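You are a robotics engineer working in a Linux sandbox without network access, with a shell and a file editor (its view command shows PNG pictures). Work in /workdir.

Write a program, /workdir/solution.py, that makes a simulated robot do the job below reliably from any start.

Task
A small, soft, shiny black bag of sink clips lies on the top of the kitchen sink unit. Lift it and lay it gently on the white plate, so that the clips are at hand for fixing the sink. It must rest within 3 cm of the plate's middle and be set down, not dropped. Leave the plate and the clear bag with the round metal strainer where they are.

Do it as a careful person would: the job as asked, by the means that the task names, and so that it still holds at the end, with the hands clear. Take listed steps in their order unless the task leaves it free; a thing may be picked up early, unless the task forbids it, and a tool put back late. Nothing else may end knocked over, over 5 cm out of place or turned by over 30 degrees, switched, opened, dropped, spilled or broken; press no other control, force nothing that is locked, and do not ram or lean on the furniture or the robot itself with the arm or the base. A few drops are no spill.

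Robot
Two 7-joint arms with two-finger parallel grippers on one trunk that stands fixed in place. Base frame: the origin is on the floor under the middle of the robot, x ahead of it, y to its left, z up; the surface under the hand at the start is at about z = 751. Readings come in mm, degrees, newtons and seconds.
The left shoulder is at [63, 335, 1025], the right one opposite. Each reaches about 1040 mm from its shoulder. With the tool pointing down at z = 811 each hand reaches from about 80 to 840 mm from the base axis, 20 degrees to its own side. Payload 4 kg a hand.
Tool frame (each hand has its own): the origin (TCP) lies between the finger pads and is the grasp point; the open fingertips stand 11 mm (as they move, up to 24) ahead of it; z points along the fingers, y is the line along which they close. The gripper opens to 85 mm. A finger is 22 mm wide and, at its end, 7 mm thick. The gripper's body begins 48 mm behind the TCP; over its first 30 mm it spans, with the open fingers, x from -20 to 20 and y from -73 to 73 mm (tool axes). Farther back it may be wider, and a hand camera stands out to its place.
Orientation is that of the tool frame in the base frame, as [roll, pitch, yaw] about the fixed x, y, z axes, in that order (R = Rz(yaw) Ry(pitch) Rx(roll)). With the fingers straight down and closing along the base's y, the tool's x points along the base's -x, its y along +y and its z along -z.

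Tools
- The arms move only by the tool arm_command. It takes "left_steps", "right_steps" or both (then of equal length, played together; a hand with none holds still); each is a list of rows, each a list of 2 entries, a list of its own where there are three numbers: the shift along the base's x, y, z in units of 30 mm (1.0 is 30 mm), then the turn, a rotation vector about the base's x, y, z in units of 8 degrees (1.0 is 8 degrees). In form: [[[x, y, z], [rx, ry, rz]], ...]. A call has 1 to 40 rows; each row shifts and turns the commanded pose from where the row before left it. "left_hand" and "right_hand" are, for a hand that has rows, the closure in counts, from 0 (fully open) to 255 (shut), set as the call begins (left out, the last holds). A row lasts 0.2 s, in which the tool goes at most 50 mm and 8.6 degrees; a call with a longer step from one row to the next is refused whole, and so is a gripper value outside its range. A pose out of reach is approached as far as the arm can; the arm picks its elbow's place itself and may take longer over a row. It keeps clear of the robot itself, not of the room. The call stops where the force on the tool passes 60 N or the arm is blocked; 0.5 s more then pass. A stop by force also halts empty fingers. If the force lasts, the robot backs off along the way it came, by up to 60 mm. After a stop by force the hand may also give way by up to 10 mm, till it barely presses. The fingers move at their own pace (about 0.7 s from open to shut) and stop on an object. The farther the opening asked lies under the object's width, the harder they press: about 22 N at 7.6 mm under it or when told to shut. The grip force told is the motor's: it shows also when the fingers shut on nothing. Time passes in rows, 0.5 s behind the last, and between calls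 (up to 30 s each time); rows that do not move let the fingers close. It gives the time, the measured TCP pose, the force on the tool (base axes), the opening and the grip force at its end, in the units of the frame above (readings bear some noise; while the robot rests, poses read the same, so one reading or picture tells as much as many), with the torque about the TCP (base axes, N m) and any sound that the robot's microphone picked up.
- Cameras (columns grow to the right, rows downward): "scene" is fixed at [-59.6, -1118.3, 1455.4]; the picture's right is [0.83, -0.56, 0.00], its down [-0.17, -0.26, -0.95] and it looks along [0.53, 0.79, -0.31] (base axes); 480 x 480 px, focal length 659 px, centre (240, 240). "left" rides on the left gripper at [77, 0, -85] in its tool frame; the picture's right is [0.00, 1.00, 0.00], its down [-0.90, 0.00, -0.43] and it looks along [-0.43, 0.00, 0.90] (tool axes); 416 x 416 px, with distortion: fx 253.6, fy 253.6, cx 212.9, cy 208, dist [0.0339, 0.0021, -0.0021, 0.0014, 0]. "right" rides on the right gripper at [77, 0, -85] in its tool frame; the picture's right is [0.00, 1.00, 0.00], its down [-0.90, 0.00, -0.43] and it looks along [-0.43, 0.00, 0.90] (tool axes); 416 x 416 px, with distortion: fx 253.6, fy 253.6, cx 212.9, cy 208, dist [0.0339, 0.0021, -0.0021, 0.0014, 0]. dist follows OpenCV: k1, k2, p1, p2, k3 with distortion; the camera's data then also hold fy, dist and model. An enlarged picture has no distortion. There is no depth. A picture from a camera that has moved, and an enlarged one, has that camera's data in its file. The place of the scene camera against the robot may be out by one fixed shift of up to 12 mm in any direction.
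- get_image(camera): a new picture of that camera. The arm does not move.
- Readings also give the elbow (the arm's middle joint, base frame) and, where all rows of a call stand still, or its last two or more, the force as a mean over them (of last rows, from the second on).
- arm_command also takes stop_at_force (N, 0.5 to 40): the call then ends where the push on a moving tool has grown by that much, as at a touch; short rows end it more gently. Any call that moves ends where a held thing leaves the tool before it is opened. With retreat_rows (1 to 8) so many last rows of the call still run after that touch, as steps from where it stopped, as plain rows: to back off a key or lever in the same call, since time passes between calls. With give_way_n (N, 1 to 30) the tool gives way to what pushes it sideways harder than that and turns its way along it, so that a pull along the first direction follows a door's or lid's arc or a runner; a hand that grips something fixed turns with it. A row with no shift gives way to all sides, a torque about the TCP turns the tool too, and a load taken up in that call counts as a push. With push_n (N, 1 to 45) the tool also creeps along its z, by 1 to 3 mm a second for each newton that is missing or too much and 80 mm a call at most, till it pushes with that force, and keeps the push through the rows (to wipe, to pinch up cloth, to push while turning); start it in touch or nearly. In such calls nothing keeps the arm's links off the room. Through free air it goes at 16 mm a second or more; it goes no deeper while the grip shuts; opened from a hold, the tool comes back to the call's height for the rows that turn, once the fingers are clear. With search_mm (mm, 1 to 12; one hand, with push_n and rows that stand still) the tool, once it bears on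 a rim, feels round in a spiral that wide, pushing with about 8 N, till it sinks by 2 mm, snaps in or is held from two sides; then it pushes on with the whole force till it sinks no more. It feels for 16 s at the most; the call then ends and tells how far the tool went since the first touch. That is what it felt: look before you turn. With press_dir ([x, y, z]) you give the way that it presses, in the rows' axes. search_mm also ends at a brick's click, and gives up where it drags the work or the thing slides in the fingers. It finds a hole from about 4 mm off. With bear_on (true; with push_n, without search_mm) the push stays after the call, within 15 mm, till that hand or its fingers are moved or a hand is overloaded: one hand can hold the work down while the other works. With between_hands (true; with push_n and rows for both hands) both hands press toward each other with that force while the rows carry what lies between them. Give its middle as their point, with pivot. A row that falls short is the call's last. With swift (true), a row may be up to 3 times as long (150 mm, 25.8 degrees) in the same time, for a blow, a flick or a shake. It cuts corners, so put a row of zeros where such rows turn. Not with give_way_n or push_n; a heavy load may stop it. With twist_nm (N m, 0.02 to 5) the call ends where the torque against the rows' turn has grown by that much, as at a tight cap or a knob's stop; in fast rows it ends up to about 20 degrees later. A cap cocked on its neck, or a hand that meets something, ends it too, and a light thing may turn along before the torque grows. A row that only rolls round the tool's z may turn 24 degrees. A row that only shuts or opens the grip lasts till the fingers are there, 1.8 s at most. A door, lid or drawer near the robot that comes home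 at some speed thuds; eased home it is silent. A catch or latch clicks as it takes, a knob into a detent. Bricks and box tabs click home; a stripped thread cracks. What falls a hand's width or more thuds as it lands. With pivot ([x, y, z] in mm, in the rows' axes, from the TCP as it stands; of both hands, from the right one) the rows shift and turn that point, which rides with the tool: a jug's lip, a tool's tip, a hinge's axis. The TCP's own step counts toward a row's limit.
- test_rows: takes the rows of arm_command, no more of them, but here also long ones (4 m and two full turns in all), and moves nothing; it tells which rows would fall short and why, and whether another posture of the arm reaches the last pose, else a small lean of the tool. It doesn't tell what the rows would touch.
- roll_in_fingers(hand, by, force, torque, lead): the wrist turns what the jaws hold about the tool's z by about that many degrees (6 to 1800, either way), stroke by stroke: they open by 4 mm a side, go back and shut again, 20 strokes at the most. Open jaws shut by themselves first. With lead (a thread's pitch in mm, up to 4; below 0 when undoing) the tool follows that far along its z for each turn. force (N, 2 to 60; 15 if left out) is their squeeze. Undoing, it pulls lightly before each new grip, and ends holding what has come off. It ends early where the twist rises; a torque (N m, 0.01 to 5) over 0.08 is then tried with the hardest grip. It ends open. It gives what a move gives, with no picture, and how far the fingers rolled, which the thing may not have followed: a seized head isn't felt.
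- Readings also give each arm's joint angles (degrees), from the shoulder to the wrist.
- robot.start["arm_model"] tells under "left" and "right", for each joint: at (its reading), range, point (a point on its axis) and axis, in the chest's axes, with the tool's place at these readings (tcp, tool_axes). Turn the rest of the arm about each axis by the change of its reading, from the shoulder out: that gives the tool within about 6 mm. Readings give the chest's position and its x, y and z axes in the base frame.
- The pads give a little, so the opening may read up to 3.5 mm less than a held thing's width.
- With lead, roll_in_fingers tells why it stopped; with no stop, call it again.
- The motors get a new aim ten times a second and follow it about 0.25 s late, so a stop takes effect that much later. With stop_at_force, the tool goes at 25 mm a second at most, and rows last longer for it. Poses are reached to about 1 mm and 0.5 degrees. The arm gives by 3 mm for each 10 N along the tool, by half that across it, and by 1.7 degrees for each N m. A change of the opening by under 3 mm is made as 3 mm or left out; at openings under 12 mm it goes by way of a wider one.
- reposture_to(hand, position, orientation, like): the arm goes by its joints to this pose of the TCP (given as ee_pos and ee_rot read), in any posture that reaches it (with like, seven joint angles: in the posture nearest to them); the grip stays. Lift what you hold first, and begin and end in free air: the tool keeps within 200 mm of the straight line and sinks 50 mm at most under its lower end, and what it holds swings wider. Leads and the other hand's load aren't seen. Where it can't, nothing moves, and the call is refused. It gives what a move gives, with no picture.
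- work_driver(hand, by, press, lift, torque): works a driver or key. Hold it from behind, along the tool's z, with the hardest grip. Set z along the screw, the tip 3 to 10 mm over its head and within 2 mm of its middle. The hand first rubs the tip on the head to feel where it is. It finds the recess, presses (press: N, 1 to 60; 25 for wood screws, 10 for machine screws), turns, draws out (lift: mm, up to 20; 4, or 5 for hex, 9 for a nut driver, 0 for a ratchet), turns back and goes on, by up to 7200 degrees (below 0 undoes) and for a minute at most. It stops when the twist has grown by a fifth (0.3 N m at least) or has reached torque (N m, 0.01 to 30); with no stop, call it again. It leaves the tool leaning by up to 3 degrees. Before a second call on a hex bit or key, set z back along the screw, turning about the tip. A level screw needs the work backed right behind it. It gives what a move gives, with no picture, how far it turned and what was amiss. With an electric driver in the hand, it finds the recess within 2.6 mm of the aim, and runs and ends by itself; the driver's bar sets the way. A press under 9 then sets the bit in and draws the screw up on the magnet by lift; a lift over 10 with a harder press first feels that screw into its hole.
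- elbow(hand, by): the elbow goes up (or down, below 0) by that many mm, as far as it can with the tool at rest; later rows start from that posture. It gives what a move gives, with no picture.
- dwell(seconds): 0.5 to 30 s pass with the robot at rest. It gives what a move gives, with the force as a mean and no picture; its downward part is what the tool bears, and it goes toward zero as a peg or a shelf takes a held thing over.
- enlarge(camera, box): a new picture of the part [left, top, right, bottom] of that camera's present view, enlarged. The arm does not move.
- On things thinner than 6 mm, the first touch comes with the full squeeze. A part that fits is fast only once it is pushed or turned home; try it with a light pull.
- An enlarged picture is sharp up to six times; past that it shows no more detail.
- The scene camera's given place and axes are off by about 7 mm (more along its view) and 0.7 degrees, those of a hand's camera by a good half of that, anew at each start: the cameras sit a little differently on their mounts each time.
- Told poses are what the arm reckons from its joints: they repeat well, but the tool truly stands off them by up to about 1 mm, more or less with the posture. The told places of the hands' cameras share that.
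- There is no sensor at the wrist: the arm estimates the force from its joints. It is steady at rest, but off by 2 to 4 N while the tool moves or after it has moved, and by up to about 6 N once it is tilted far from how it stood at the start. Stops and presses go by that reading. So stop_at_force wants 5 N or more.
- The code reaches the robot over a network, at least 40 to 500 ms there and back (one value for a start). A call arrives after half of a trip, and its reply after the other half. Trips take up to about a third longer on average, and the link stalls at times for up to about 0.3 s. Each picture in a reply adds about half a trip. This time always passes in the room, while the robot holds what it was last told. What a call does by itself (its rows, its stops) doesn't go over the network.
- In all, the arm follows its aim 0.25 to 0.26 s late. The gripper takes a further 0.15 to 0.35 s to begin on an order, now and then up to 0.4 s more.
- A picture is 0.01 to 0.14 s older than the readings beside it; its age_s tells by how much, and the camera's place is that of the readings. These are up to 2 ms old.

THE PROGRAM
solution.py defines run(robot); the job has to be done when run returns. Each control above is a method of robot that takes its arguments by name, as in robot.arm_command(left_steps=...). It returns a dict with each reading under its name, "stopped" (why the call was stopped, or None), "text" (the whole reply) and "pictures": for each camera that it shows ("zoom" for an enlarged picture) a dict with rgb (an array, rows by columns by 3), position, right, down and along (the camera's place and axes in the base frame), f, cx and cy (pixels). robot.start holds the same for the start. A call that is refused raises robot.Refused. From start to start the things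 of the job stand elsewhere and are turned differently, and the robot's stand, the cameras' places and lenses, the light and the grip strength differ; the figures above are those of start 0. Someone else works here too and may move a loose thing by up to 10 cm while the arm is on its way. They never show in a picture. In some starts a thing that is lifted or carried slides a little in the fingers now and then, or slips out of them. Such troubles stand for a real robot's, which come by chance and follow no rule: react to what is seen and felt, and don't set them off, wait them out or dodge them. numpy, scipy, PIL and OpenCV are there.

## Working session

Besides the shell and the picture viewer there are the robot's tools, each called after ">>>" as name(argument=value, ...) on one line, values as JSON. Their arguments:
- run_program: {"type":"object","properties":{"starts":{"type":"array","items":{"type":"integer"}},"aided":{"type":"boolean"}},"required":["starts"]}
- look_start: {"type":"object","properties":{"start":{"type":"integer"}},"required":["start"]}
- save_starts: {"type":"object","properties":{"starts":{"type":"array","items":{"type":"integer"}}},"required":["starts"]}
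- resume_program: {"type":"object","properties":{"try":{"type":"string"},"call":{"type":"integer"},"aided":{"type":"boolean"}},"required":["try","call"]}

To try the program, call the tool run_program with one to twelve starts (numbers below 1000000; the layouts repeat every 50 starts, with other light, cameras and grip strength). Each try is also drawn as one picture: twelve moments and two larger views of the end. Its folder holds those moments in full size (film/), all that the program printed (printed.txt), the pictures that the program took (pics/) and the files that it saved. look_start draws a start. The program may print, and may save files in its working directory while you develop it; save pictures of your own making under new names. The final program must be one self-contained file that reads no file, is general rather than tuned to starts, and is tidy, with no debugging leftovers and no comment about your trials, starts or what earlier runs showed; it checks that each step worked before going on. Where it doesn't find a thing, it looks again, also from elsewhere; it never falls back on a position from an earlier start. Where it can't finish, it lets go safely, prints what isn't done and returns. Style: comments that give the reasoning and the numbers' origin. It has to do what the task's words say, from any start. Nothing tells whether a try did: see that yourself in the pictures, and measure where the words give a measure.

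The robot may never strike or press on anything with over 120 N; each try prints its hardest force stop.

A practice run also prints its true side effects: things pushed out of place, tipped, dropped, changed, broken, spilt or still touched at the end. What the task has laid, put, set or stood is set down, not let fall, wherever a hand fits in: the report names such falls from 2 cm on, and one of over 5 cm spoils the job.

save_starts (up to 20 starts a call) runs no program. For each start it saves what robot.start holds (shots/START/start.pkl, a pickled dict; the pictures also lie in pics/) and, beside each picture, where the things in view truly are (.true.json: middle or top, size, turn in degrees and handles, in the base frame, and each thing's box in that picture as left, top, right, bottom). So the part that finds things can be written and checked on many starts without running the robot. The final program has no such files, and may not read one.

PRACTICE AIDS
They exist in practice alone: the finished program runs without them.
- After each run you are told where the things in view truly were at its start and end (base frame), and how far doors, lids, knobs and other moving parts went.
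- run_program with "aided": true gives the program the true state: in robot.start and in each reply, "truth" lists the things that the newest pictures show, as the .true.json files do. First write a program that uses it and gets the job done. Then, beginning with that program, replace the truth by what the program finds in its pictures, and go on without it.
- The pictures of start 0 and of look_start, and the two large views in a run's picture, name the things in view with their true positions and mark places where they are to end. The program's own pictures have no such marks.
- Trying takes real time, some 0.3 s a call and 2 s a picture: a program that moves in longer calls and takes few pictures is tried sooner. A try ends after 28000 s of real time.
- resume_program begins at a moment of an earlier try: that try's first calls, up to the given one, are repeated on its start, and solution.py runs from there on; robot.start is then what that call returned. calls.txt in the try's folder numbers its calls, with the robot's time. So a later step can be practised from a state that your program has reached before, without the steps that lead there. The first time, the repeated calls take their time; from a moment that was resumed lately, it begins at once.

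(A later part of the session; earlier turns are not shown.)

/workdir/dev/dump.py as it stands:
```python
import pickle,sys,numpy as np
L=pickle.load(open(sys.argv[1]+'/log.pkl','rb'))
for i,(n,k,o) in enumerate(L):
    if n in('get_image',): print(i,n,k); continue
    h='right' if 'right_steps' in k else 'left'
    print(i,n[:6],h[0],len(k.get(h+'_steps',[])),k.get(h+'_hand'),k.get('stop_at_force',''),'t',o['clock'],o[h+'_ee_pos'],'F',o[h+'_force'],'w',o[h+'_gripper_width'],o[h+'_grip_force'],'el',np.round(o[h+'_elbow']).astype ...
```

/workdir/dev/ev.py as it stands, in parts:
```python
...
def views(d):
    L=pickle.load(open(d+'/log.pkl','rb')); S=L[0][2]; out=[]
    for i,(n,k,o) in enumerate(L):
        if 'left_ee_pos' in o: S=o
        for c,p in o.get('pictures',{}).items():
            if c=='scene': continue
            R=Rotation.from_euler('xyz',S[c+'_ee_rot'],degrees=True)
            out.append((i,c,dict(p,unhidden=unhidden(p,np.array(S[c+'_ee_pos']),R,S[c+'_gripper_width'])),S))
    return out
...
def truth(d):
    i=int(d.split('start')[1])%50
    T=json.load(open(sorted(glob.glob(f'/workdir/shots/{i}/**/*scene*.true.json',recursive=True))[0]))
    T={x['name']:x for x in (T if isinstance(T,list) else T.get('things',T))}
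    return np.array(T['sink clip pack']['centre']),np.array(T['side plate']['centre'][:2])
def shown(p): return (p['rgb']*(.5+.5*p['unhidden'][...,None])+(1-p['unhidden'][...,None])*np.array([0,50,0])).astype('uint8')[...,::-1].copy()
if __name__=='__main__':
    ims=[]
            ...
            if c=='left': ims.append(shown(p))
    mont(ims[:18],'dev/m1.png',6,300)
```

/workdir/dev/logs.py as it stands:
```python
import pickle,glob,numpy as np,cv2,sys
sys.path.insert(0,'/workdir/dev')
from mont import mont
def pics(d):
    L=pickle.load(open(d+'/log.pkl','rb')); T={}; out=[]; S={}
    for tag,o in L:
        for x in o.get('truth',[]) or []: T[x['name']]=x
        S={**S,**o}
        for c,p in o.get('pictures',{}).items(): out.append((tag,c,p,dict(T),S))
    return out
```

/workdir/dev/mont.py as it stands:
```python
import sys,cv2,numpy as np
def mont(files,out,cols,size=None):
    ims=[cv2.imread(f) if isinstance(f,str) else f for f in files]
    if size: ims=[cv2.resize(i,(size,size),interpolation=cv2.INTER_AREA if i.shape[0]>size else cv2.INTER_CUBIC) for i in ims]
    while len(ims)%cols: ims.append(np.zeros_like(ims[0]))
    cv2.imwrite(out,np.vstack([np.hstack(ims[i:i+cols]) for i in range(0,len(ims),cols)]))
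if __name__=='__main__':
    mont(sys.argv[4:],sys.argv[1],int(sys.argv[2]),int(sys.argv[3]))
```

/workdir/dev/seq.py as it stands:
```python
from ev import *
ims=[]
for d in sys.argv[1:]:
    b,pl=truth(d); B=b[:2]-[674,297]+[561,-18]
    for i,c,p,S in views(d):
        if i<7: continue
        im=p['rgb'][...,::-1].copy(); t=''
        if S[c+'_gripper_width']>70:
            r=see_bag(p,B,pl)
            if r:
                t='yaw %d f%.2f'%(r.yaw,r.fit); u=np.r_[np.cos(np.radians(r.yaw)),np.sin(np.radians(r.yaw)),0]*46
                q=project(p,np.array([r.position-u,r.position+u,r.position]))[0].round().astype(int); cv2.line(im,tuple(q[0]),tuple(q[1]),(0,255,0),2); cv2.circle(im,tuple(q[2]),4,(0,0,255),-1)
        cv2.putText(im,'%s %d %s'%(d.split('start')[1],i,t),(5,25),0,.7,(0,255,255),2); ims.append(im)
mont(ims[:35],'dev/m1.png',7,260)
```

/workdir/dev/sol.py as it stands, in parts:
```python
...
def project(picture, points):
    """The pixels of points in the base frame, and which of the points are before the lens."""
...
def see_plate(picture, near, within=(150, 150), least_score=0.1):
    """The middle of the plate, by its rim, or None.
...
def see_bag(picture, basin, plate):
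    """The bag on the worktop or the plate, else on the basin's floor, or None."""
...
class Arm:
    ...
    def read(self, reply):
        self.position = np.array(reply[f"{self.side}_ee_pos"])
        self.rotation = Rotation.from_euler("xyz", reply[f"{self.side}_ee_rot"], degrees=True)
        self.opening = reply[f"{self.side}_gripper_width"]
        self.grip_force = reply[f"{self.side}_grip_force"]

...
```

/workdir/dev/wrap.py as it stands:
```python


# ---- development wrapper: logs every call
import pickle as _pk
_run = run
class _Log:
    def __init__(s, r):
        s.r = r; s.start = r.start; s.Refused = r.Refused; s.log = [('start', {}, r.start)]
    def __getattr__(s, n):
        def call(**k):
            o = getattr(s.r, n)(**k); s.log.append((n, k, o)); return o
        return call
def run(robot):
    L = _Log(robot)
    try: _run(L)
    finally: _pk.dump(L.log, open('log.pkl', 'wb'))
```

```bash
cd /workdir; ls runs | tail -40; python dev/dump.py runs/012_start500 | cut -c1-170; cat runs/012_start500/printed.txt
```

```text
008_start307
008_start308
008_start309
008_start311
008_start313
008_start314
008_start315
009_start400
009_start402
009_start405
009_start410
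009_start411
009_start416
009_start418
009_start419
010_start400
010_start401
010_start403
010_start405
010_start406
010_start407
010_start408
010_start409
010_start410
010_start411
010_start412
010_start413
011_start410
012_start500
012_start501
012_start502
012_start503
012_start504
012_start505
012_start506
012_start507
012_start508
012_start509
012_start510
012_start511
0 start l 0 None  t 0.0 [352.7, 132.7, 1209.8] F [0.0, 0.0, 0.0] w 85.0 0.0 el [106, 313, 1443] q [27, 7, -8, 69, 1, 104, 145]  
1 arm_co r 6 0  t 2.3 [299.7, -354.9, 1180.2] F [0.7, -0.5, 0.7] w 85.0 0.1 el [-81, -419, 1411] q [30, -24, 20, 100, 10, 88, 170]  
2 get_image {'camera': 'right'}
3 arm_co r 5 0  t 4.1 [269.7, -550.2, 1190.5] F [1.4, 0.2, 0.6] w 85.0 0.0 el [-21, -475, 1412] q [58, -24, 69, 82, 23, 106, 166]  
4 arm_co l 3 0  t 5.3 [329.3, 180.2, 1109.6] F [-0.4, 0.8, 1.7] w 85.0 0.0 el [57, 337, 1446] q [22, -1, -6, 95, 0, 85, 151]  
5 repost l 0 None  t 11.9 [520.0, 259.5, 1069.9] F [0.9, 1.0, 1.5] w 85.0 0.1 el [25, 191, 1421] q [110, 19, 116, 124, -46, 24, 36]  
6 get_image {'camera': 'left'}
7 arm_co l 6 0  t 14.7 [714.4, 326.6, 1041.4] F [0.0, 1.1, 1.0] w 85.0 0.2 el [273, 215, 1369] q [30, 34, 60, 88, -65, 53, 64]  
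8 get_image {'camera': 'left'}
9 arm_co l 3 0  t 16.3 [720.9, 336.3, 999.2] F [1.3, 1.3, 1.8] w 85.0 0.1 el [290, 204, 1354] q [31, 38, 59, 92, -70, 47, 65]  
10 arm_co l 11 0 10 t 19.1 [720.9, 335.7, 945.4] F [1.7, -0.1, 3.0] w 85.0 0.1 el [310, 205, 1339] q [28, 41, 54, 97, -79, 43, 74]  
11 arm_co l 5 140  t 20.7 [721.3, 335.7, 954.7] F [1.1, 0.6, 0.4] w 37.8 0.0 el [307, 205, 1342] q [28, 40, 55, 96, -77, 43, 72]  
12 arm_co l 5 175  t 22.7 [721.3, 335.7, 954.8] F [1.1, 0.5, 0.4] w 27.3 0.0 el [307, 205, 1342] q [28, 40, 55, 96, -77, 43, 72]  
13 arm_co l 5 210  t 24.9 [721.3, 335.7, 954.8] F [1.2, 0.5, 0.3] w 15.2 0.0 el [307, 205, 1342] q [28, 40, 55, 96, -77, 43, 72]  
14 arm_co l 5 0  t 27.5 [721.3, 335.8, 954.8] F [1.1, 0.5, 0.3] w 85.0 0.0 el [307, 205, 1342] q [28, 40, 55, 96, -77, 43, 72]  
15 arm_co l 6 0  t 29.3 [721.1, 335.4, 1042.0] F [1.7, 1.0, 0.2] w 85.0 0.0 el [276, 205, 1364] q [32, 36, 62, 88, -65, 52, 58]  
16 get_image {'camera': 'left'}
17 arm_co l 2 0  t 30.8 [688.6, 325.3, 1042.0] F [1.8, 0.9, 0.0] w 85.0 0.0 el [265, 242, 1382] q [25, 31, 55, 90, -66, 58, 77]  
18 get_image {'camera': 'left'}
19 arm_co l 3 0  t 32.5 [674.6, 329.2, 999.3] F [0.9, 0.4, 1.1] w 85.0 0.0 el [263, 230, 1380] q [28, 32, 56, 99, -71, 50, 80]  
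20 arm_co l 11 0 10 t 35.3 [674.5, 328.4, 945.1] F [-0.1, 0.0, 2.8] w 85.0 0.0 el [290, 229, 1363] q [25, 36, 52, 103, -80, 46, 90]  
21 arm_co l 5 140  t 37.9 [675.0, 329.5, 958.1] F [0.1, 0.4, 5.6] w 43.3 14.4 el [283, 231, 1368] q [26, 35, 52, 103, -78, 47, 88]  
22 arm_co l 6 140  t 39.7 [674.7, 328.9, 1011.7] F [1.7, -0.4, -1.3] w 41.7 11.2 el [257, 230, 1383] q [29, 31, 57, 98, -69, 50, 78]  
23 arm_co l 24 140  t 45.4 [519.2, -230.7, 1012.0] F [2.4, 0.1, -0.7] w 41.7 10.2 el [124, 50, 1332] q [79, 42, 54, 78, -58, 44, 39]  
24 get_image {'camera': 'left'}
25 arm_co l 5 140  t 47.4 [591.5, -330.4, 1011.8] F [0.6, 0.4, -0.5] w 41.7 10.6 el [217, 3, 1238] q [66, 59, 53, 40, -55, 57, 20]  
26 get_image {'camera': 'left'}
27 arm_co l 1 140  t 48.4 [591.2, -330.0, 1011.5] F [0.6, 0.4, -0.6] w 41.7 9.7 el [216, 3, 1238] q [66, 59, 53, 40, -55, 57, 20]  
28 arm_co l 15 140 5 t 51.8 [591.4, -329.4, 968.1] F [1.1, -1.4, 2.8] w 42.1 10.9 el [209, -7, 1229] q [67, 60, 52, 46, -58, 52, 25] stopped in row 14 (left hand): the fo
29 arm_co l 5 0  t 54.0 [590.8, -329.4, 962.8] F [0.5, 0.6, 0.7] w 84.6 0.0 el [209, -8, 1226] q [67, 61, 52, 46, -58, 52, 24]  
30 arm_co l 9 0  t 56.4 [591.7, -330.0, 1045.7] F [1.5, 0.3, -0.4] w 84.6 0.1 el [227, 10, 1241] q [64, 58, 54, 33, -54, 63, 16]  
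31 get_image {'camera': 'left'}
32 get_image {'camera': 'left'}
33 arm_co l 3 0  t 58.6 [592.2, -307.8, 998.3] F [0.9, -0.1, 1.1] w 84.6 0.1 el [192, -4, 1244] q [70, 58, 56, 48, -55, 54, 17]  
34 arm_co l 11 0 10 t 61.6 [591.2, -308.7, 944.7] F [0.7, 0.2, 3.8] w 85.0 0.8 el [191, -13, 1231] q [70, 60, 53, 53, -57, 47, 21]  
35 arm_co l 5 140  t 63.7 [592.2, -308.9, 958.3] F [-0.5, 0.6, 5.2] w 43.7 13.2 el [193, -10, 1235] q [70, 59, 53, 52, -56, 48, 20]  
36 arm_co l 6 140  t 65.5 [592.3, -308.1, 1010.1] F [1.4, -0.5, -1.7] w 42.1 8.8 el [197, -1, 1246] q [69, 58, 56, 45, -54, 56, 15]  
37 arm_co l 5 140  t 67.1 [513.3, -233.1, 1010.0] F [0.8, -0.1, -0.7] w 42.1 9.2 el [124, 51, 1334] q [78, 42, 53, 78, -56, 44, 38]  
38 get_image {'camera': 'left'}
39 arm_co l 5 140  t 69.1 [591.8, -331.7, 1009.3] F [1.4, 0.1, -0.8] w 41.7 8.3 el [224, 4, 1234] q [65, 59, 52, 38, -54, 59, 19]  
40 get_image {'camera': 'left'}
41 arm_co l 1 140  t 70.1 [591.4, -331.7, 1009.8] F [1.4, 0.4, -1.3] w 41.7 8.4 el [223, 4, 1235] q [65, 59, 52, 38, -54, 59, 19]  
42 arm_co l 15 140 5 t 73.3 [591.0, -331.5, 967.5] F [1.7, 0.7, 1.6] w 42.1 8.9 el [215, -6, 1225] q [66, 61, 52, 44, -57, 53, 23] stopped in row 13 (left hand): the forc
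43 arm_co l 5 0  t 75.5 [592.0, -331.5, 963.5] F [1.4, 0.0, 1.7] w 85.0 0.3 el [216, -6, 1224] q [66, 61, 51, 44, -57, 53, 24]  
44 arm_co l 9 0  t 77.9 [592.0, -331.1, 1046.7] F [1.3, -0.5, 0.1] w 85.0 0.1 el [235, 13, 1239] q [62, 59, 53, 31, -53, 64, 15]  
45 get_image {'camera': 'left'}
46 get_image {'camera': 'left'}
47 arm_co l 3 0  t 80.2 [605.6, -309.2, 1000.4] F [1.7, 0.5, 0.1] w 85.0 0.0 el [199, -9, 1232] q [69, 60, 58, 43, -52, 55, 8]  
48 arm_co l 11 0 10 t 83.0 [605.7, -310.4, 948.8] F [0.5, -0.2, 5.5] w 85.0 0.4 el [195, -18, 1219] q [70, 62, 55, 49, -54, 48, 11]  
49 arm_co l 5 140  t 84.6 [605.9, -310.0, 960.5] F [0.2, -0.2, 7.1] w 41.7 9.2 el [195, -16, 1224] q [70, 61, 55, 49, -53, 49, 11]  
50 arm_co l 6 140  t 86.4 [606.8, -308.9, 1012.2] F [1.7, 0.4, -1.2] w 39.4 2.7 el [203, -7, 1233] q [68, 60, 58, 41, -52, 57, 7]  
51 arm_co l 5 175  t 88.8 [606.5, -309.1, 1011.5] F [0.8, -0.6, -2.0] w 30.8 11.0 el [204, -7, 1232] q [68, 60, 58, 41, -52, 57, 6]  
52 arm_co l 5 175  t 90.6 [514.1, -232.8, 1012.1] F [1.1, 0.1, -1.5] w 30.8 10.4 el [124, 55, 1337] q [78, 42, 52, 78, -55, 42, 37]  
53 get_image {'camera': 'left'}
54 arm_co l 5 175  t 92.4 [592.7, -331.1, 1010.5] F [0.9, 0.0, -0.9] w 30.8 11.2 el [219, 2, 1236] q [65, 59, 53, 39, -54, 58, 19]  
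55 get_image {'camera': 'left'}
56 arm_co l 1 175  t 93.4 [592.3, -330.8, 1011.9] F [1.3, -0.2, -1.5] w 30.8 10.7 el [219, 3, 1237] q [65, 59, 53, 39, -54, 58, 19]  
57 arm_co l 15 175 5 t 96.2 [592.5, -331.1, 978.7] F [1.3, 0.4, 2.1] w 31.2 11.6 el [214, -3, 1232] q [66, 60, 51, 44, -55, 53, 22] stopped in row 11 (left hand): the for
58 arm_co l 5 0  t 98.6 [592.5, -331.0, 974.0] F [1.2, 0.1, 1.1] w 85.0 0.1 el [214, -3, 1230] q [66, 60, 50, 44, -55, 52, 22]  
59 arm_co l 8 0  t 100.8 [592.1, -330.1, 1046.5] F [1.4, 0.2, -0.1] w 85.0 0.0 el [229, 13, 1243] q [63, 58, 52, 33, -51, 62, 15]  
60 get_image {'camera': 'left'}
61 get_image {'camera': 'left'}
62 arm_co l 3 0  t 102.9 [610.6, -310.1, 1000.0] F [2.2, -0.4, 0.6] w 85.0 0.0 el [209, -6, 1230] q [67, 60, 57, 41, -52, 56, 8]  
63 arm_co l 11 0 10 t 106.1 [611.4, -310.9, 957.9] F [1.9, -0.7, 3.5] w 85.0 0.4 el [205, -13, 1221] q [68, 62, 54, 47, -52, 50, 10] stopped in row 11 (left hand): the fo
64 arm_co l 5 140  t 107.7 [610.3, -310.8, 969.5] F [0.0, 0.3, 3.8] w 40.6 6.6 el [204, -12, 1224] q [68, 61, 54, 45, -51, 51, 9]  
65 arm_co l 5 140  t 109.5 [611.1, -309.2, 1009.2] F [1.5, -1.2, 0.2] w 37.4 0.1 el [212, -3, 1233] q [67, 60, 55, 39, -49, 57, 6] stopped in row 5 (left hand): the held 
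66 arm_co l 5 175  t 111.5 [611.0, -309.3, 1009.1] F [1.6, -1.1, 0.3] w 26.9 0.6 el [212, -3, 1233] q [67, 60, 55, 39, -49, 57, 6]  
67 arm_co l 5 210  t 117.8 [611.0, -309.2, 1009.1] F [1.6, -1.0, 0.4] w 14.8 0.1 el [212, -3, 1233] q [67, 60, 55, 39, -49, 57, 6]  
68 arm_co l 5 0  t 120.6 [610.8, -309.3, 1009.1] F [1.4, -1.1, 0.4] w 85.0 0.0 el [212, -3, 1233] q [67, 60, 55, 39, -49, 57, 6]  
69 arm_co l 3 0  t 122.0 [611.1, -309.2, 1041.2] F [0.6, -0.8, 0.7] w 85.0 0.0 el [222, 5, 1238] q [65, 59, 56, 33, -48, 62, 3]  
70 arm_co l 1 0  t 122.8 [610.9, -309.4, 1041.4] F [0.6, -0.9, 0.8] w 85.0 0.0 el [222, 5, 1238] q [65, 59, 56, 33, -48, 62, 3]  
fault bag [45. 30.  0.]
Looking for the bag again: it is not in the fingers.
The bag lies 23 mm from the plate's middle; taking it again.
The bag lies 27 mm from the plate's middle; taking it again.
The bag lies 28 mm from the plate's middle; taking it again.
Looking for the bag again: it is not in the fingers.
Not done: the bag is not laid on the plate, because the bag is not in the plate's middle after 5 attempts.
```

```bash
cd /workdir; python dev/seq.py runs/012_start500 runs/012_start511; time python dev/t11.py
```

```text
base hover [ 2.0  1.1] [ 2.8  2.7] 9 | up [-2.8  6.4] [ 1.8  1.7] 10 | up2 [-1.4  7.5] [ 3.5  2.5] 13 | odd [ 4.9 -0.5] [ 4.1  5.2] 18 |
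(0, 1, 5) hover [-5.4 -1.6] [ 2.9  2.5] 12 | up [-9.4 -2.0] [ 3.5  2.4] 18 | up2 [-5.2  2.2] [ 4.1  3.9] 14 | odd [-0.1  1.6] [ 5.0  5.2] 14 |
(0, 1, 11) hover [-5.5 -1.0] [ 2.9  2.5] 12 | up [-10.2  -2.3] [ 3.2  2.9] 18 | up2 [-5.7  1.7] [ 3.5  3.2] 14 | odd [-0.5  2.3] [ 5.2  4.8] 13 |
(0, 2, 5) hover [-4.1 -0.3] [ 2.7  2.7] 11 | up [-7.7 -0.4] [ 3.3  3.4] 17 | up2 [-4.0  2.1] [ 3.5  2.6] 10 | odd [ 1.8  0.6] [ 5.0  5.1] 13 |
(0, 2, 11) hover [-4.0  0.9] [ 3.1  2.4] 9 | up [-8.7 -0.7] [ 3.8  4.4] 17 | up2 [-4.1  1.6] [ 3.2  3.2] 11 | odd [ 1.4  1.4] [ 5.3  4.7] 14 |
(9, 1, 5) hover [-2.8 -2.4] [ 2.6  2.8] 10 | up [-5.5 -1.2] [ 3.6  2.9] 17 | up2 [-2.8  0.8] [ 2.4  1.9] 8 | odd [ 1.9  0.3] [ 4.9  4.7] 14 |
(9, 1, 11) hover [-2.8 -1.9] [ 2.6  2.7] 10 | up [-6.8 -1.3] [ 3.9  3.6] 18 | up2 [-3.4  0.4] [ 2.7  2.5] 8 | odd [ 1.7  0.2] [ 4.4  4.7] 13 |
(9, 2, 5) hover [-2.0 -1.3] [ 2.5  2.8] 9 | up [-4.6  0.5] [ 3.5  4.4] 17 | up2 [-2.9  2.1] [ 2.1  2.2] 8 | odd [ 2.9 -0.5] [ 5.0  4.5] 14 |
(9, 2, 11) hover [-2.0 -0.7] [ 2.7  2.7] 8 | up [-5.7  0.1] [ 3.1  4.7] 17 | up2 [-3.1  1.6] [ 2.2  2.9] 9 | odd [ 2.8 -0.0] [ 4.6  4.9] 13 |
(15, 1, 5) hover [-2.8 -2.9] [ 2.7  2.8] 11 | up [-4.7 -1.2] [ 3.3  2.9] 14 | up2 [-2.5  0.4] [ 2.3  2.5] 7 | odd [ 2.2 -0.9] [ 4.7  4.8] 13 |
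(15, 1, 11) hover [-3.0 -2.2] [ 2.6  2.7] 11 | up [-5.1 -1.3] [ 2.8  3.1] 11 | up2 [-2.8 -0.2] [ 2.7  2.7] 7 | odd [ 1.7 -0.4] [ 4.8  4.9] 13 |
(15, 2, 5) hover [-2.3 -2.5] [ 2.6  2.8] 10 | up [-4.5 -0.5] [ 2.9  3.3] 13 | up2 [-2.6  1.1] [ 2.9  3.1] 9 | odd [ 3.1 -1.6] [ 4.9  4.9] 14 |
(15, 2, 11) hover [-2.5 -1.9] [ 2.6  2.6] 10 | up [-4.7 -0.4] [ 2.5  3.5] 10 | up2 [-2.6  0.4] [ 2.8  3.5] 9 | odd [ 2.7 -1.0] [ 5.0  5.1] 13 |
real	0m1.221s
user	0m1.373s
sys	0m0.048s
```

```bash
cd /workdir; cat > dev/t12.py <<'EOF'
from ev import *
from scipy import ndimage
def refine(p,c,op=15,sig=2,med=11,it=2,full=False):
    for _ in range(it):
        a=np.radians(np.arange(0,360,5)); rad=np.arange(15,80.); u=np.stack([np.cos(a),np.sin(a)],-1)
        pts=np.insert(c[:2]+u[:,None]*rad[:,None],2,c[2],axis=-1); px=project(p,pts)[0].astype(np.float32)
        sh=np.log(cv2.remap(p['rgb'][...,1].astype(np.float32),px,None,cv2.INTER_LINEAR)+10)
        sh=ndimage.gaussian_filter1d(sh,.7,axis=0,mode='wrap')
        if op: sh=ndimage.grey_opening(sh,(1,op))
        g=ndimage.gaussian_filter1d(sh,sig,axis=1,order=1)
        r=rad[10:][g[:,10:].argmax(1)]; r=ndimage.median_filter(r,med,mode='wrap')
        E=np.insert(c[:2]+u*r[:,None],2,c[2],axis=-1)
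        c=np.append(c[:2]+2*(u*r[:,None]).mean(0),c[2])
    return (c,E) if full else c
if __name__=='__main__':
  ims=[]
  for d in sys.argv[1:]:
    b,pl=truth(d); B=b[:2]-[674,297]+[561,-18]
    for i,c,p,S in views(d):
        if i<7 or S[c+'_gripper_width']<70: continue
        if 'shift' in p: continue
        im=cv2.resize(p['rgb'][...,::-1],None,fx=2,fy=2,interpolation=cv2.INTER_CUBIC); im=(255*(im/255.)**.6).astype('uint8')
        r=see_bag(p,B,pl)
        if not r: continue
        P=lambda x:(2*project(p,np.atleast_2d(x))[0]+.5).round().astype(int)
        c2,E=refine(p,r.position,full=True)
        for q in P(E): cv2.circle(im,tuple(q),2,(0,255,0),-1)
        cv2.circle(im,tuple(P(r.position)[0]),6,(0,0,255),-1); cv2.circle(im,tuple(P(c2)[0]),6,(0,255,0),-1)
        pp=see_plate(p,pl)
        if pp is not None:
            cv2.circle(im,tuple(P(np.append(pp,c2[2]))[0]),6,(255,100,0),-1)
            print(d,i,(r.position[:2]-pp).round(),(c2[:2]-pp).round(),round(r.fit,2))
        x,y=P(c2)[0]; im=cv2.getRectSubPix(im,(480,480),(float(x),float(y)))
        cv2.putText(im,'%s %d'%(d.split('start')[1],i),(5,25),0,.9,(0,255,255),2); ims.append(im)
  mont(ims[:20],'dev/m1.png',5,360)
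EOF
python dev/t12.py runs/012_start500 runs/012_start511
```

```text
runs/012_start500 31 [ 1. 22.] [-7. 18.] 0.66
runs/012_start500 32 [ 0. 22.] [-7. 18.] 0.66
runs/012_start500 45 [14. 22.] [ 8. 14.] 0.61
runs/012_start500 46 [13. 22.] [ 7. 15.] 0.63
runs/012_start500 60 [19. 20.] [15.  8.] 0.64
runs/012_start500 61 [19. 20.] [16.  7.] 0.64
runs/012_start511 30 [10. 26.] [-4. 21.] 0.61
runs/012_start511 31 [ 9. 25.] [-5. 22.] 0.61
runs/012_start511 33 [ 9. 28.] [-5. 20.] 0.59
runs/012_start511 42 [31. 33.] [23. 30.] 0.64
runs/012_start511 52 [76. 35.] [58. 27.] 0.55
```

View /workdir/dev/m1.png

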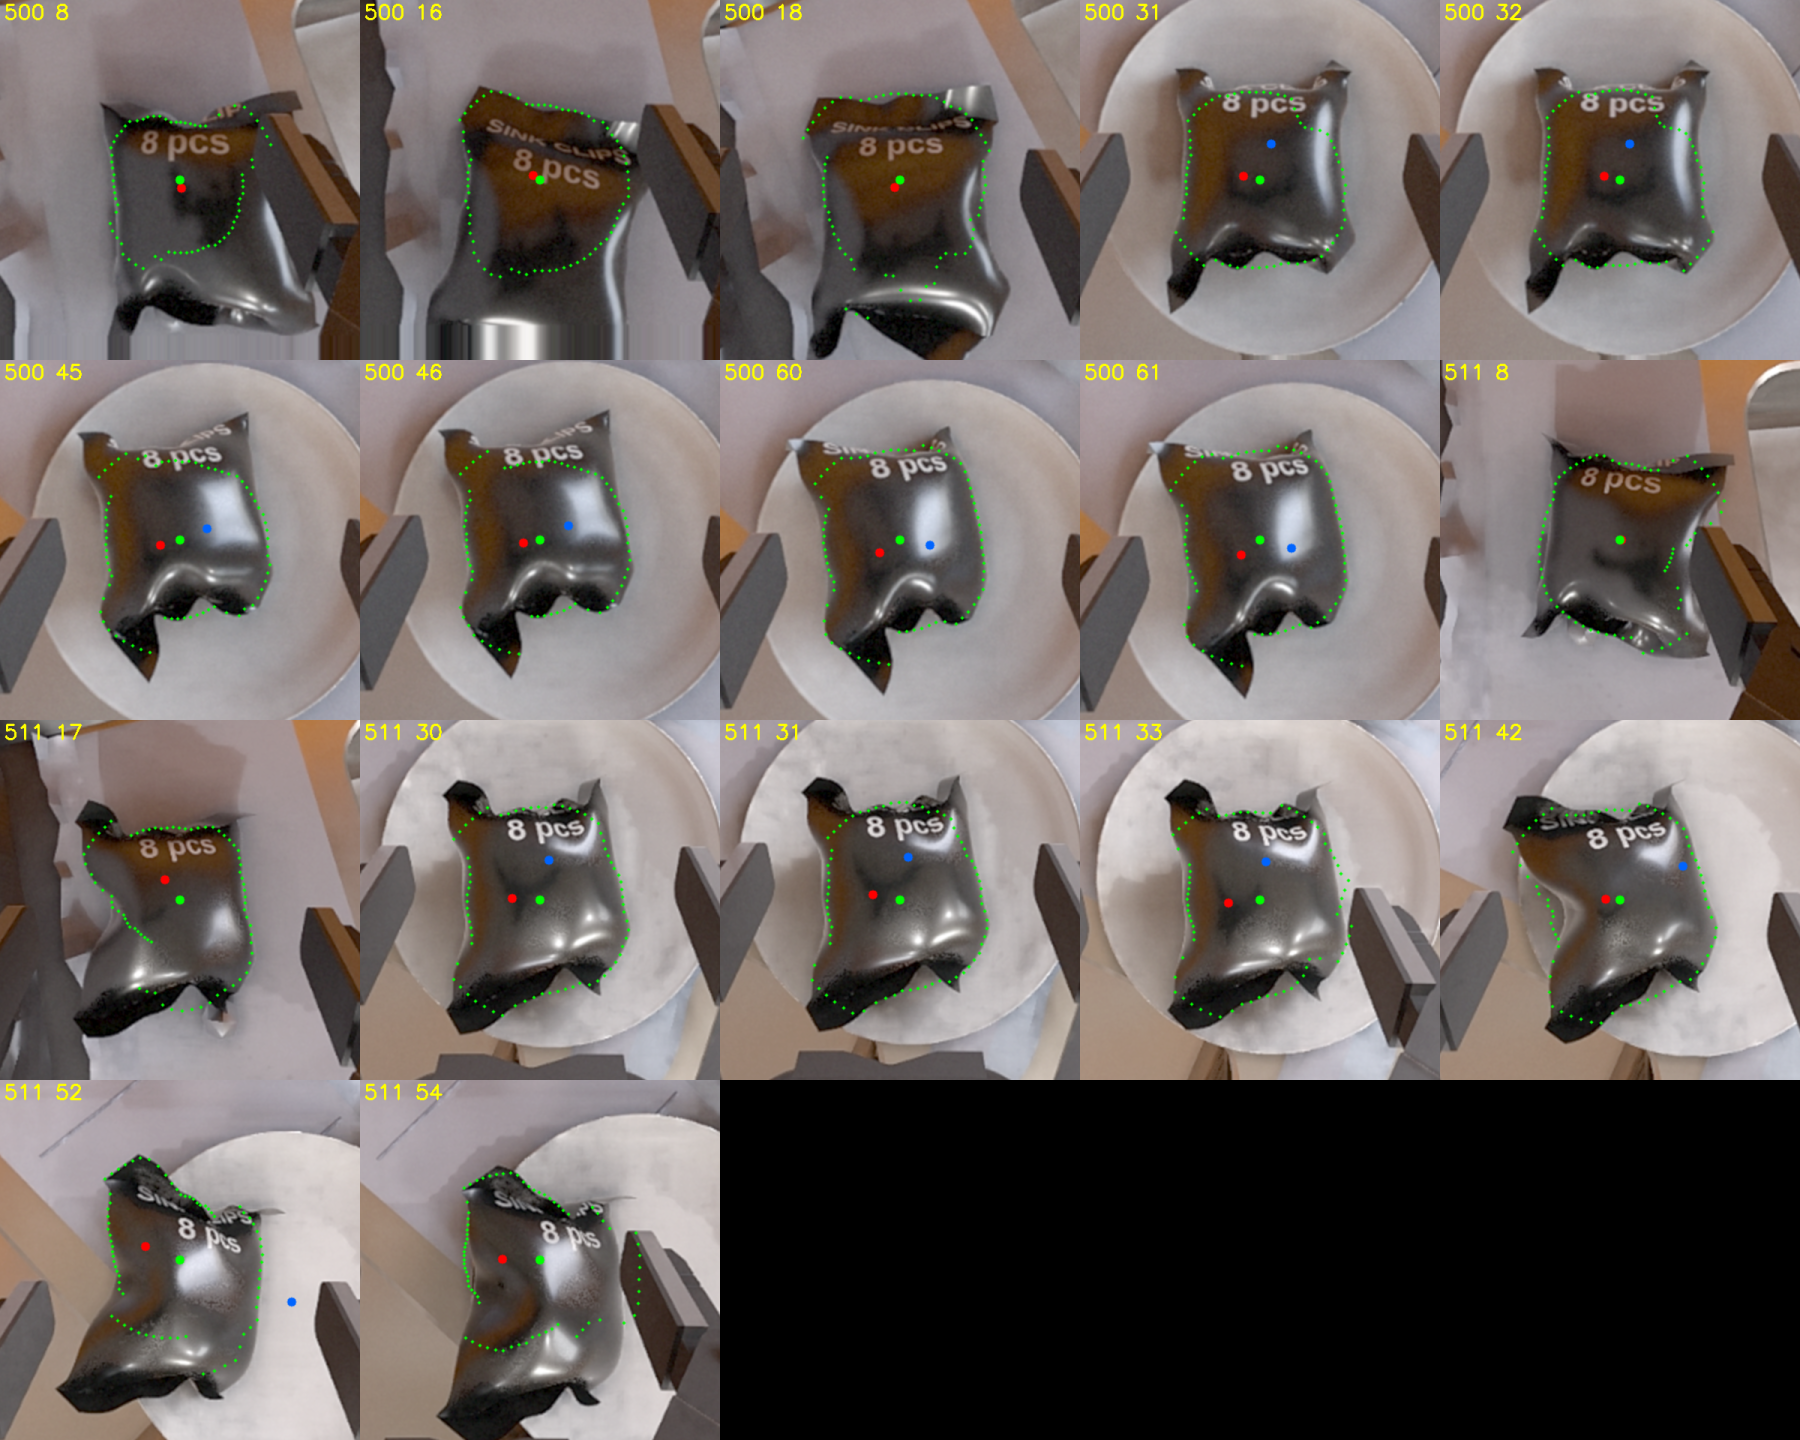

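```bash
cd /workdir; (cat dev/sol.py dev/wrap.py) > solution.py; python -c "import ast;ast.parse(open('solution.py').read())"
```

```text
(no output)
```

>>> run_program(starts=[600,601,602,603,604,605,606,607,608,609,610,611], aided=true)

```text
start 600: the program ran to its end; ended at 158 s after 81 calls; force stops 0; side effects: none; picture: runs/013_start600/film.png
truly, at the start (base frame, mm): sink clip pack middle [674.0, 297.0, 947.0]; side plate middle [594.0, -336.0, 927.0], turned -128.0 degrees; strainer kit bag middle [420.0, 320.0, 935.0]; bagged sink strainer middle [420.0, 320.0, 928.0], turned -90.0 degrees
truly, at the end (base frame, mm): sink clip pack middle [608.0, -327.0, 958.0]; side plate middle [594.0, -336.0, 927.0], turned -128.0 degrees
The bag lies 21 mm from the plate's middle; taking it again.
The bag lies 22 mm from the plate's middle; taking it again.
The bag lies 23 mm from the plate's middle; taking it again.
The bag lies 22 mm from the plate's middle; taking it again.
The bag lies 32 mm from the plate's middle; taking it again.
Not done: the bag is not laid on the plate, because the bag is not in the plate's middle after 5 attempts.

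start 601: the program ran to its end; ended at 44 s after 22 calls; force stops 0; side effects: none; picture: runs/013_start601/film.png
truly, at the start (base frame, mm): sink clip pack middle [674.0, 347.0, 947.0]; side plate middle [409.0, -300.0, 927.0], turned 175.0 degrees; strainer kit bag middle [420.0, 370.0, 935.0]; bagged sink strainer middle [420.0, 370.0, 928.0], turned -90.0 degrees
truly, at the end (base frame, mm): sink clip pack middle [415.0, -298.0, 948.0]; side plate middle [409.0, -300.0, 927.0], turned 175.0 degrees
Done: the bag lies 11 mm from the plate's middle.

start 602: the program ran to its end; ended at 41 s after 22 calls; force stops 0; side effects: none; picture: runs/013_start602/film.png
truly, at the start (base frame, mm): sink clip pack middle [624.0, 297.0, 947.0]; side plate middle [464.0, -355.0, 927.0], turned 165.0 degrees; strainer kit bag middle [370.0, 320.0, 935.0]; bagged sink strainer middle [370.0, 320.0, 928.0], turned -90.0 degrees
truly, at the end (base frame, mm): sink clip pack middle [459.0, -362.0, 949.0]; side plate middle [464.0, -355.0, 927.0], turned 165.0 degrees
Done: the bag lies 3 mm from the plate's middle.

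start 603: the program ran to its end; ended at 54 s after 22 calls; force stops 0; side effects: none; picture: runs/013_start603/film.png
truly, at the start (base frame, mm): sink clip pack middle [724.0, 347.0, 947.0]; side plate middle [443.0, -272.0, 927.0], turned -87.0 degrees; strainer kit bag middle [470.0, 370.0, 935.0]; bagged sink strainer middle [470.0, 370.0, 928.0], turned -90.0 degrees
truly, at the end (base frame, mm): sink clip pack middle [445.0, -273.0, 949.0]; side plate middle [443.0, -272.0, 927.0], turned -87.0 degrees
Done: the bag lies 5 mm from the plate's middle.

start 604: the program ran to its end; ended at 43 s after 22 calls; force stops 0; side effects: none; picture: runs/013_start604/film.png
truly, at the start (base frame, mm): sink clip pack middle [674.0, 347.0, 947.0]; side plate middle [464.0, -300.0, 927.0], turned -176.0 degrees; strainer kit bag middle [420.0, 370.0, 935.0]; bagged sink strainer middle [420.0, 370.0, 928.0], turned -90.0 degrees
truly, at the end (base frame, mm): sink clip pack middle [467.0, -300.0, 949.0]; side plate middle [464.0, -300.0, 927.0], turned -176.0 degrees
Done: the bag lies 8 mm from the plate's middle.

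start 605: the program ran to its end; ended at 41 s after 22 calls; force stops 0; side effects: none; picture: runs/013_start605/film.png
truly, at the start (base frame, mm): sink clip pack middle [674.0, 347.0, 947.0]; side plate middle [665.0, -315.0, 927.0], turned 65.0 degrees; strainer kit bag middle [420.0, 370.0, 935.0]; bagged sink strainer middle [420.0, 370.0, 928.0], turned -90.0 degrees
truly, at the end (base frame, mm): sink clip pack middle [672.0, -311.0, 948.0]; side plate middle [665.0, -315.0, 927.0], turned 65.0 degrees
Done: the bag lies 15 mm from the plate's middle.

start 606: the program ran to its end; ended at 49 s after 22 calls; force stops 0; side effects: none; picture: runs/013_start606/film.png
truly, at the start (base frame, mm): sink clip pack middle [624.0, 297.0, 947.0]; side plate middle [542.0, -335.0, 927.0], turned -58.0 degrees; strainer kit bag middle [370.0, 320.0, 935.0]; bagged sink strainer middle [370.0, 320.0, 928.0], turned -90.0 degrees
truly, at the end (base frame, mm): sink clip pack middle [542.0, -337.0, 949.0]; side plate middle [542.0, -335.0, 927.0], turned -58.0 degrees
Done: the bag lies 3 mm from the plate's middle.

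start 607: the program ran to its end; ended at 43 s after 22 calls; force stops 0; side effects: none; picture: runs/013_start607/film.png
truly, at the start (base frame, mm): sink clip pack middle [724.0, 347.0, 947.0]; side plate middle [488.0, -311.0, 927.0], turned -180.0 degrees; strainer kit bag middle [470.0, 370.0, 935.0]; bagged sink strainer middle [470.0, 370.0, 928.0], turned -90.0 degrees
truly, at the end (base frame, mm): sink clip pack middle [492.0, -310.0, 948.0]; side plate middle [488.0, -311.0, 927.0], turned -180.0 degrees
Done: the bag lies 9 mm from the plate's middle.

start 608: the program ran to its end; ended at 169 s after 86 calls; force stops 0; side effects: none; picture: runs/013_start608/film.png
truly, at the start (base frame, mm): sink clip pack middle [624.0, 347.0, 947.0]; side plate middle [474.0, -317.0, 927.0], turned -153.0 degrees; strainer kit bag middle [370.0, 370.0, 935.0]; bagged sink strainer middle [370.0, 370.0, 928.0], turned -90.0 degrees
truly, at the end (base frame, mm): sink clip pack middle [471.0, -328.0, 956.0]; side plate middle [474.0, -317.0, 927.0], turned -153.0 degrees
The bag lies 19 mm from the plate's middle; taking it again.
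The bag lies 26 mm from the plate's middle; taking it again.
The bag lies 19 mm from the plate's middle; taking it again.
Done: the bag lies 14 mm from the plate's middle.

start 609: the program ran to its end; ended at 47 s after 22 calls; force stops 0; side effects: none; picture: runs/013_start609/film.png
truly, at the start (base frame, mm): sink clip pack middle [724.0, 347.0, 947.0]; side plate middle [493.0, -303.0, 927.0], turned -155.0 degrees; strainer kit bag middle [470.0, 370.0, 935.0]; bagged sink strainer middle [470.0, 370.0, 928.0], turned -90.0 degrees
truly, at the end (base frame, mm): sink clip pack middle [495.0, -302.0, 949.0]; side plate middle [493.0, -303.0, 927.0], turned -155.0 degrees
Done: the bag lies 8 mm from the plate's middle.

start 610: the program ran to its end; ended at 47 s after 22 calls; force stops 0; side effects: none; picture: runs/013_start610/film.png
truly, at the start (base frame, mm): sink clip pack middle [624.0, 397.0, 947.0]; side plate middle [354.0, -221.0, 927.0], turned 8.0 degrees; strainer kit bag middle [370.0, 420.0, 935.0]; bagged sink strainer middle [370.0, 420.0, 928.0], turned -90.0 degrees
truly, at the end (base frame, mm): sink clip pack middle [353.0, -225.0, 949.0]; side plate middle [354.0, -221.0, 927.0], turned 8.0 degrees
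Done: the bag lies 4 mm from the plate's middle.

start 611: the program ran to its end; ended at 43 s after 22 calls; force stops 0; side effects: none; picture: runs/013_start611/film.png
truly, at the start (base frame, mm): sink clip pack middle [624.0, 347.0, 947.0]; side plate middle [328.0, -288.0, 927.0], turned -57.0 degrees; strainer kit bag middle [370.0, 370.0, 935.0]; bagged sink strainer middle [370.0, 370.0, 928.0], turned -90.0 degrees
truly, at the end (base frame, mm): sink clip pack middle [329.0, -295.0, 949.0]; side plate middle [328.0, -288.0, 927.0], turned -57.0 degrees
Done: the bag lies 3 mm from the plate's middle.
```

```bash
cd /workdir; (cat dev/sol.py dev/wrap.py; echo "ALLOWED_OFFSET=100") > solution.py
```

```text
(no output)
```

>>> run_program(starts=[612,613,614,615,616,617,618,619,650,655,662,666], aided=true)

```text
start 612: the program ran to its end; ended at 44 s after 22 calls; force stops 0; side effects: none; picture: runs/014_start612/film.png
truly, at the start (base frame, mm): sink clip pack middle [674.0, 347.0, 947.0]; side plate middle [626.0, -298.0, 927.0], turned 132.0 degrees; strainer kit bag middle [420.0, 370.0, 935.0]; bagged sink strainer middle [420.0, 370.0, 928.0], turned -90.0 degrees
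truly, at the end (base frame, mm): sink clip pack middle [632.0, -300.0, 949.0]; side plate middle [626.0, -298.0, 927.0], turned 132.0 degrees
Done: the bag lies 13 mm from the plate's middle.

start 613: the program ran to its end; ended at 46 s after 22 calls; force stops 0; side effects: none; picture: runs/014_start613/film.png
truly, at the start (base frame, mm): sink clip pack middle [624.0, 347.0, 947.0]; side plate middle [515.0, -303.0, 927.0], turned 58.0 degrees; strainer kit bag middle [370.0, 370.0, 935.0]; bagged sink strainer middle [370.0, 370.0, 928.0], turned -90.0 degrees
truly, at the end (base frame, mm): sink clip pack middle [516.0, -303.0, 948.0]; side plate middle [515.0, -303.0, 927.0], turned 57.0 degrees
Done: the bag lies 8 mm from the plate's middle.

start 614: the program ran to its end; ended at 57 s after 29 calls; force stops 0; side effects: none; picture: runs/014_start614/film.png
truly, at the start (base frame, mm): sink clip pack middle [624.0, 297.0, 947.0]; side plate middle [579.0, -328.0, 927.0], turned 162.0 degrees; strainer kit bag middle [370.0, 320.0, 935.0]; bagged sink strainer middle [370.0, 320.0, 928.0], turned -90.0 degrees
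truly, at the end (base frame, mm): sink clip pack middle [590.0, -339.0, 948.0]; side plate middle [579.0, -328.0, 927.0], turned 162.0 degrees
Done: the bag lies 11 mm from the plate's middle.

start 615: the program ran to its end; ended at 42 s after 22 calls; force stops 0; side effects: none; picture: runs/014_start615/film.png
truly, at the start (base frame, mm): sink clip pack middle [674.0, 347.0, 947.0]; side plate middle [466.0, -287.0, 927.0], turned -157.0 degrees; strainer kit bag middle [420.0, 370.0, 935.0]; bagged sink strainer middle [420.0, 370.0, 928.0], turned -90.0 degrees
truly, at the end (base frame, mm): sink clip pack middle [462.0, -287.0, 950.0]; side plate middle [466.0, -287.0, 927.0], turned -157.0 degrees
Done: the bag lies 4 mm from the plate's middle.

start 616: the program ran to its end; ended at 51 s after 22 calls; force stops 0; side effects: none; picture: runs/014_start616/film.png
truly, at the start (base frame, mm): sink clip pack middle [624.0, 397.0, 947.0]; side plate middle [630.0, -270.0, 927.0], turned 175.0 degrees; strainer kit bag middle [370.0, 420.0, 935.0]; bagged sink strainer middle [370.0, 420.0, 928.0], turned -90.0 degrees
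truly, at the end (base frame, mm): sink clip pack middle [636.0, -266.0, 948.0]; side plate middle [630.0, -270.0, 927.0], turned 175.0 degrees
Done: the bag lies 14 mm from the plate's middle.

start 617: the program ran to its end; ended at 43 s after 22 calls; force stops 0; side effects: none; picture: runs/014_start617/film.png
truly, at the start (base frame, mm): sink clip pack middle [674.0, 297.0, 947.0]; side plate middle [415.0, -337.0, 927.0], turned -147.0 degrees; strainer kit bag middle [420.0, 320.0, 935.0]; bagged sink strainer middle [420.0, 320.0, 928.0], turned -90.0 degrees
truly, at the end (base frame, mm): sink clip pack middle [415.0, -339.0, 948.0]; side plate middle [415.0, -337.0, 927.0], turned -147.0 degrees
Done: the bag lies 8 mm from the plate's middle.

start 618: the program ran to its end; ended at 42 s after 22 calls; force stops 0; side effects: none; picture: runs/014_start618/film.png
truly, at the start (base frame, mm): sink clip pack middle [774.0, 347.0, 947.0]; side plate middle [561.0, -301.0, 927.0], turned 112.0 degrees; strainer kit bag middle [520.0, 370.0, 935.0]; bagged sink strainer middle [520.0, 370.0, 928.0], turned -90.0 degrees
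truly, at the end (base frame, mm): sink clip pack middle [562.0, -307.0, 949.0]; side plate middle [561.0, -301.0, 927.0], turned 112.0 degrees
Done: the bag lies 3 mm from the plate's middle.

start 619: the program ran to its end; ended at 43 s after 22 calls; force stops 0; side effects: none; picture: runs/014_start619/film.png
truly, at the start (base frame, mm): sink clip pack middle [724.0, 297.0, 947.0]; side plate middle [404.0, -341.0, 927.0], turned -30.0 degrees; strainer kit bag middle [470.0, 320.0, 935.0]; bagged sink strainer middle [470.0, 320.0, 928.0], turned -90.0 degrees
truly, at the end (base frame, mm): sink clip pack middle [409.0, -337.0, 949.0]; side plate middle [404.0, -341.0, 927.0], turned -30.0 degrees
Done: the bag lies 12 mm from the plate's middle.

start 650: the program ran to its end; ended at 44 s after 22 calls; force stops 0; side effects: none; picture: runs/014_start650/film.png
truly, at the start (base frame, mm): sink clip pack middle [674.0, 297.0, 947.0]; side plate middle [594.0, -336.0, 927.0], turned -128.0 degrees; strainer kit bag middle [420.0, 320.0, 935.0]; bagged sink strainer middle [420.0, 320.0, 928.0], turned -90.0 degrees
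truly, at the end (base frame, mm): sink clip pack middle [598.0, -346.0, 949.0]; side plate middle [594.0, -336.0, 927.0], turned -128.0 degrees
Done: the bag lies 4 mm from the plate's middle.

start 655: the program ran to its end; ended at 43 s after 22 calls; force stops 0; side effects: none; picture: runs/014_start655/film.png
truly, at the start (base frame, mm): sink clip pack middle [674.0, 347.0, 947.0]; side plate middle [665.0, -315.0, 927.0], turned 65.0 degrees; strainer kit bag middle [420.0, 370.0, 935.0]; bagged sink strainer middle [420.0, 370.0, 928.0], turned -90.0 degrees
truly, at the end (base frame, mm): sink clip pack middle [664.0, -319.0, 950.0]; side plate middle [665.0, -315.0, 927.0], turned 65.0 degrees
Done: the bag lies 5 mm from the plate's middle.

start 662: the program ran to its end; ended at 46 s after 22 calls; force stops 0; side effects: none; picture: runs/014_start662/film.png
truly, at the start (base frame, mm): sink clip pack middle [674.0, 347.0, 947.0]; side plate middle [626.0, -298.0, 927.0], turned 132.0 degrees; strainer kit bag middle [420.0, 370.0, 935.0]; bagged sink strainer middle [420.0, 370.0, 928.0], turned -90.0 degrees
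truly, at the end (base frame, mm): sink clip pack middle [626.0, -302.0, 949.0]; side plate middle [626.0, -298.0, 927.0], turned 132.0 degrees
Done: the bag lies 5 mm from the plate's middle.

start 666: the program ran to its end; ended at 45 s after 22 calls; force stops 0; side effects: none; picture: runs/014_start666/film.png
truly, at the start (base frame, mm): sink clip pack middle [624.0, 397.0, 947.0]; side plate middle [630.0, -270.0, 927.0], turned 175.0 degrees; strainer kit bag middle [370.0, 420.0, 935.0]; bagged sink strainer middle [370.0, 420.0, 928.0], turned -90.0 degrees
truly, at the end (base frame, mm): sink clip pack middle [637.0, -268.0, 949.0]; side plate middle [630.0, -270.0, 927.0], turned 175.0 degrees
Done: the bag lies 18 mm from the plate's middle.
```

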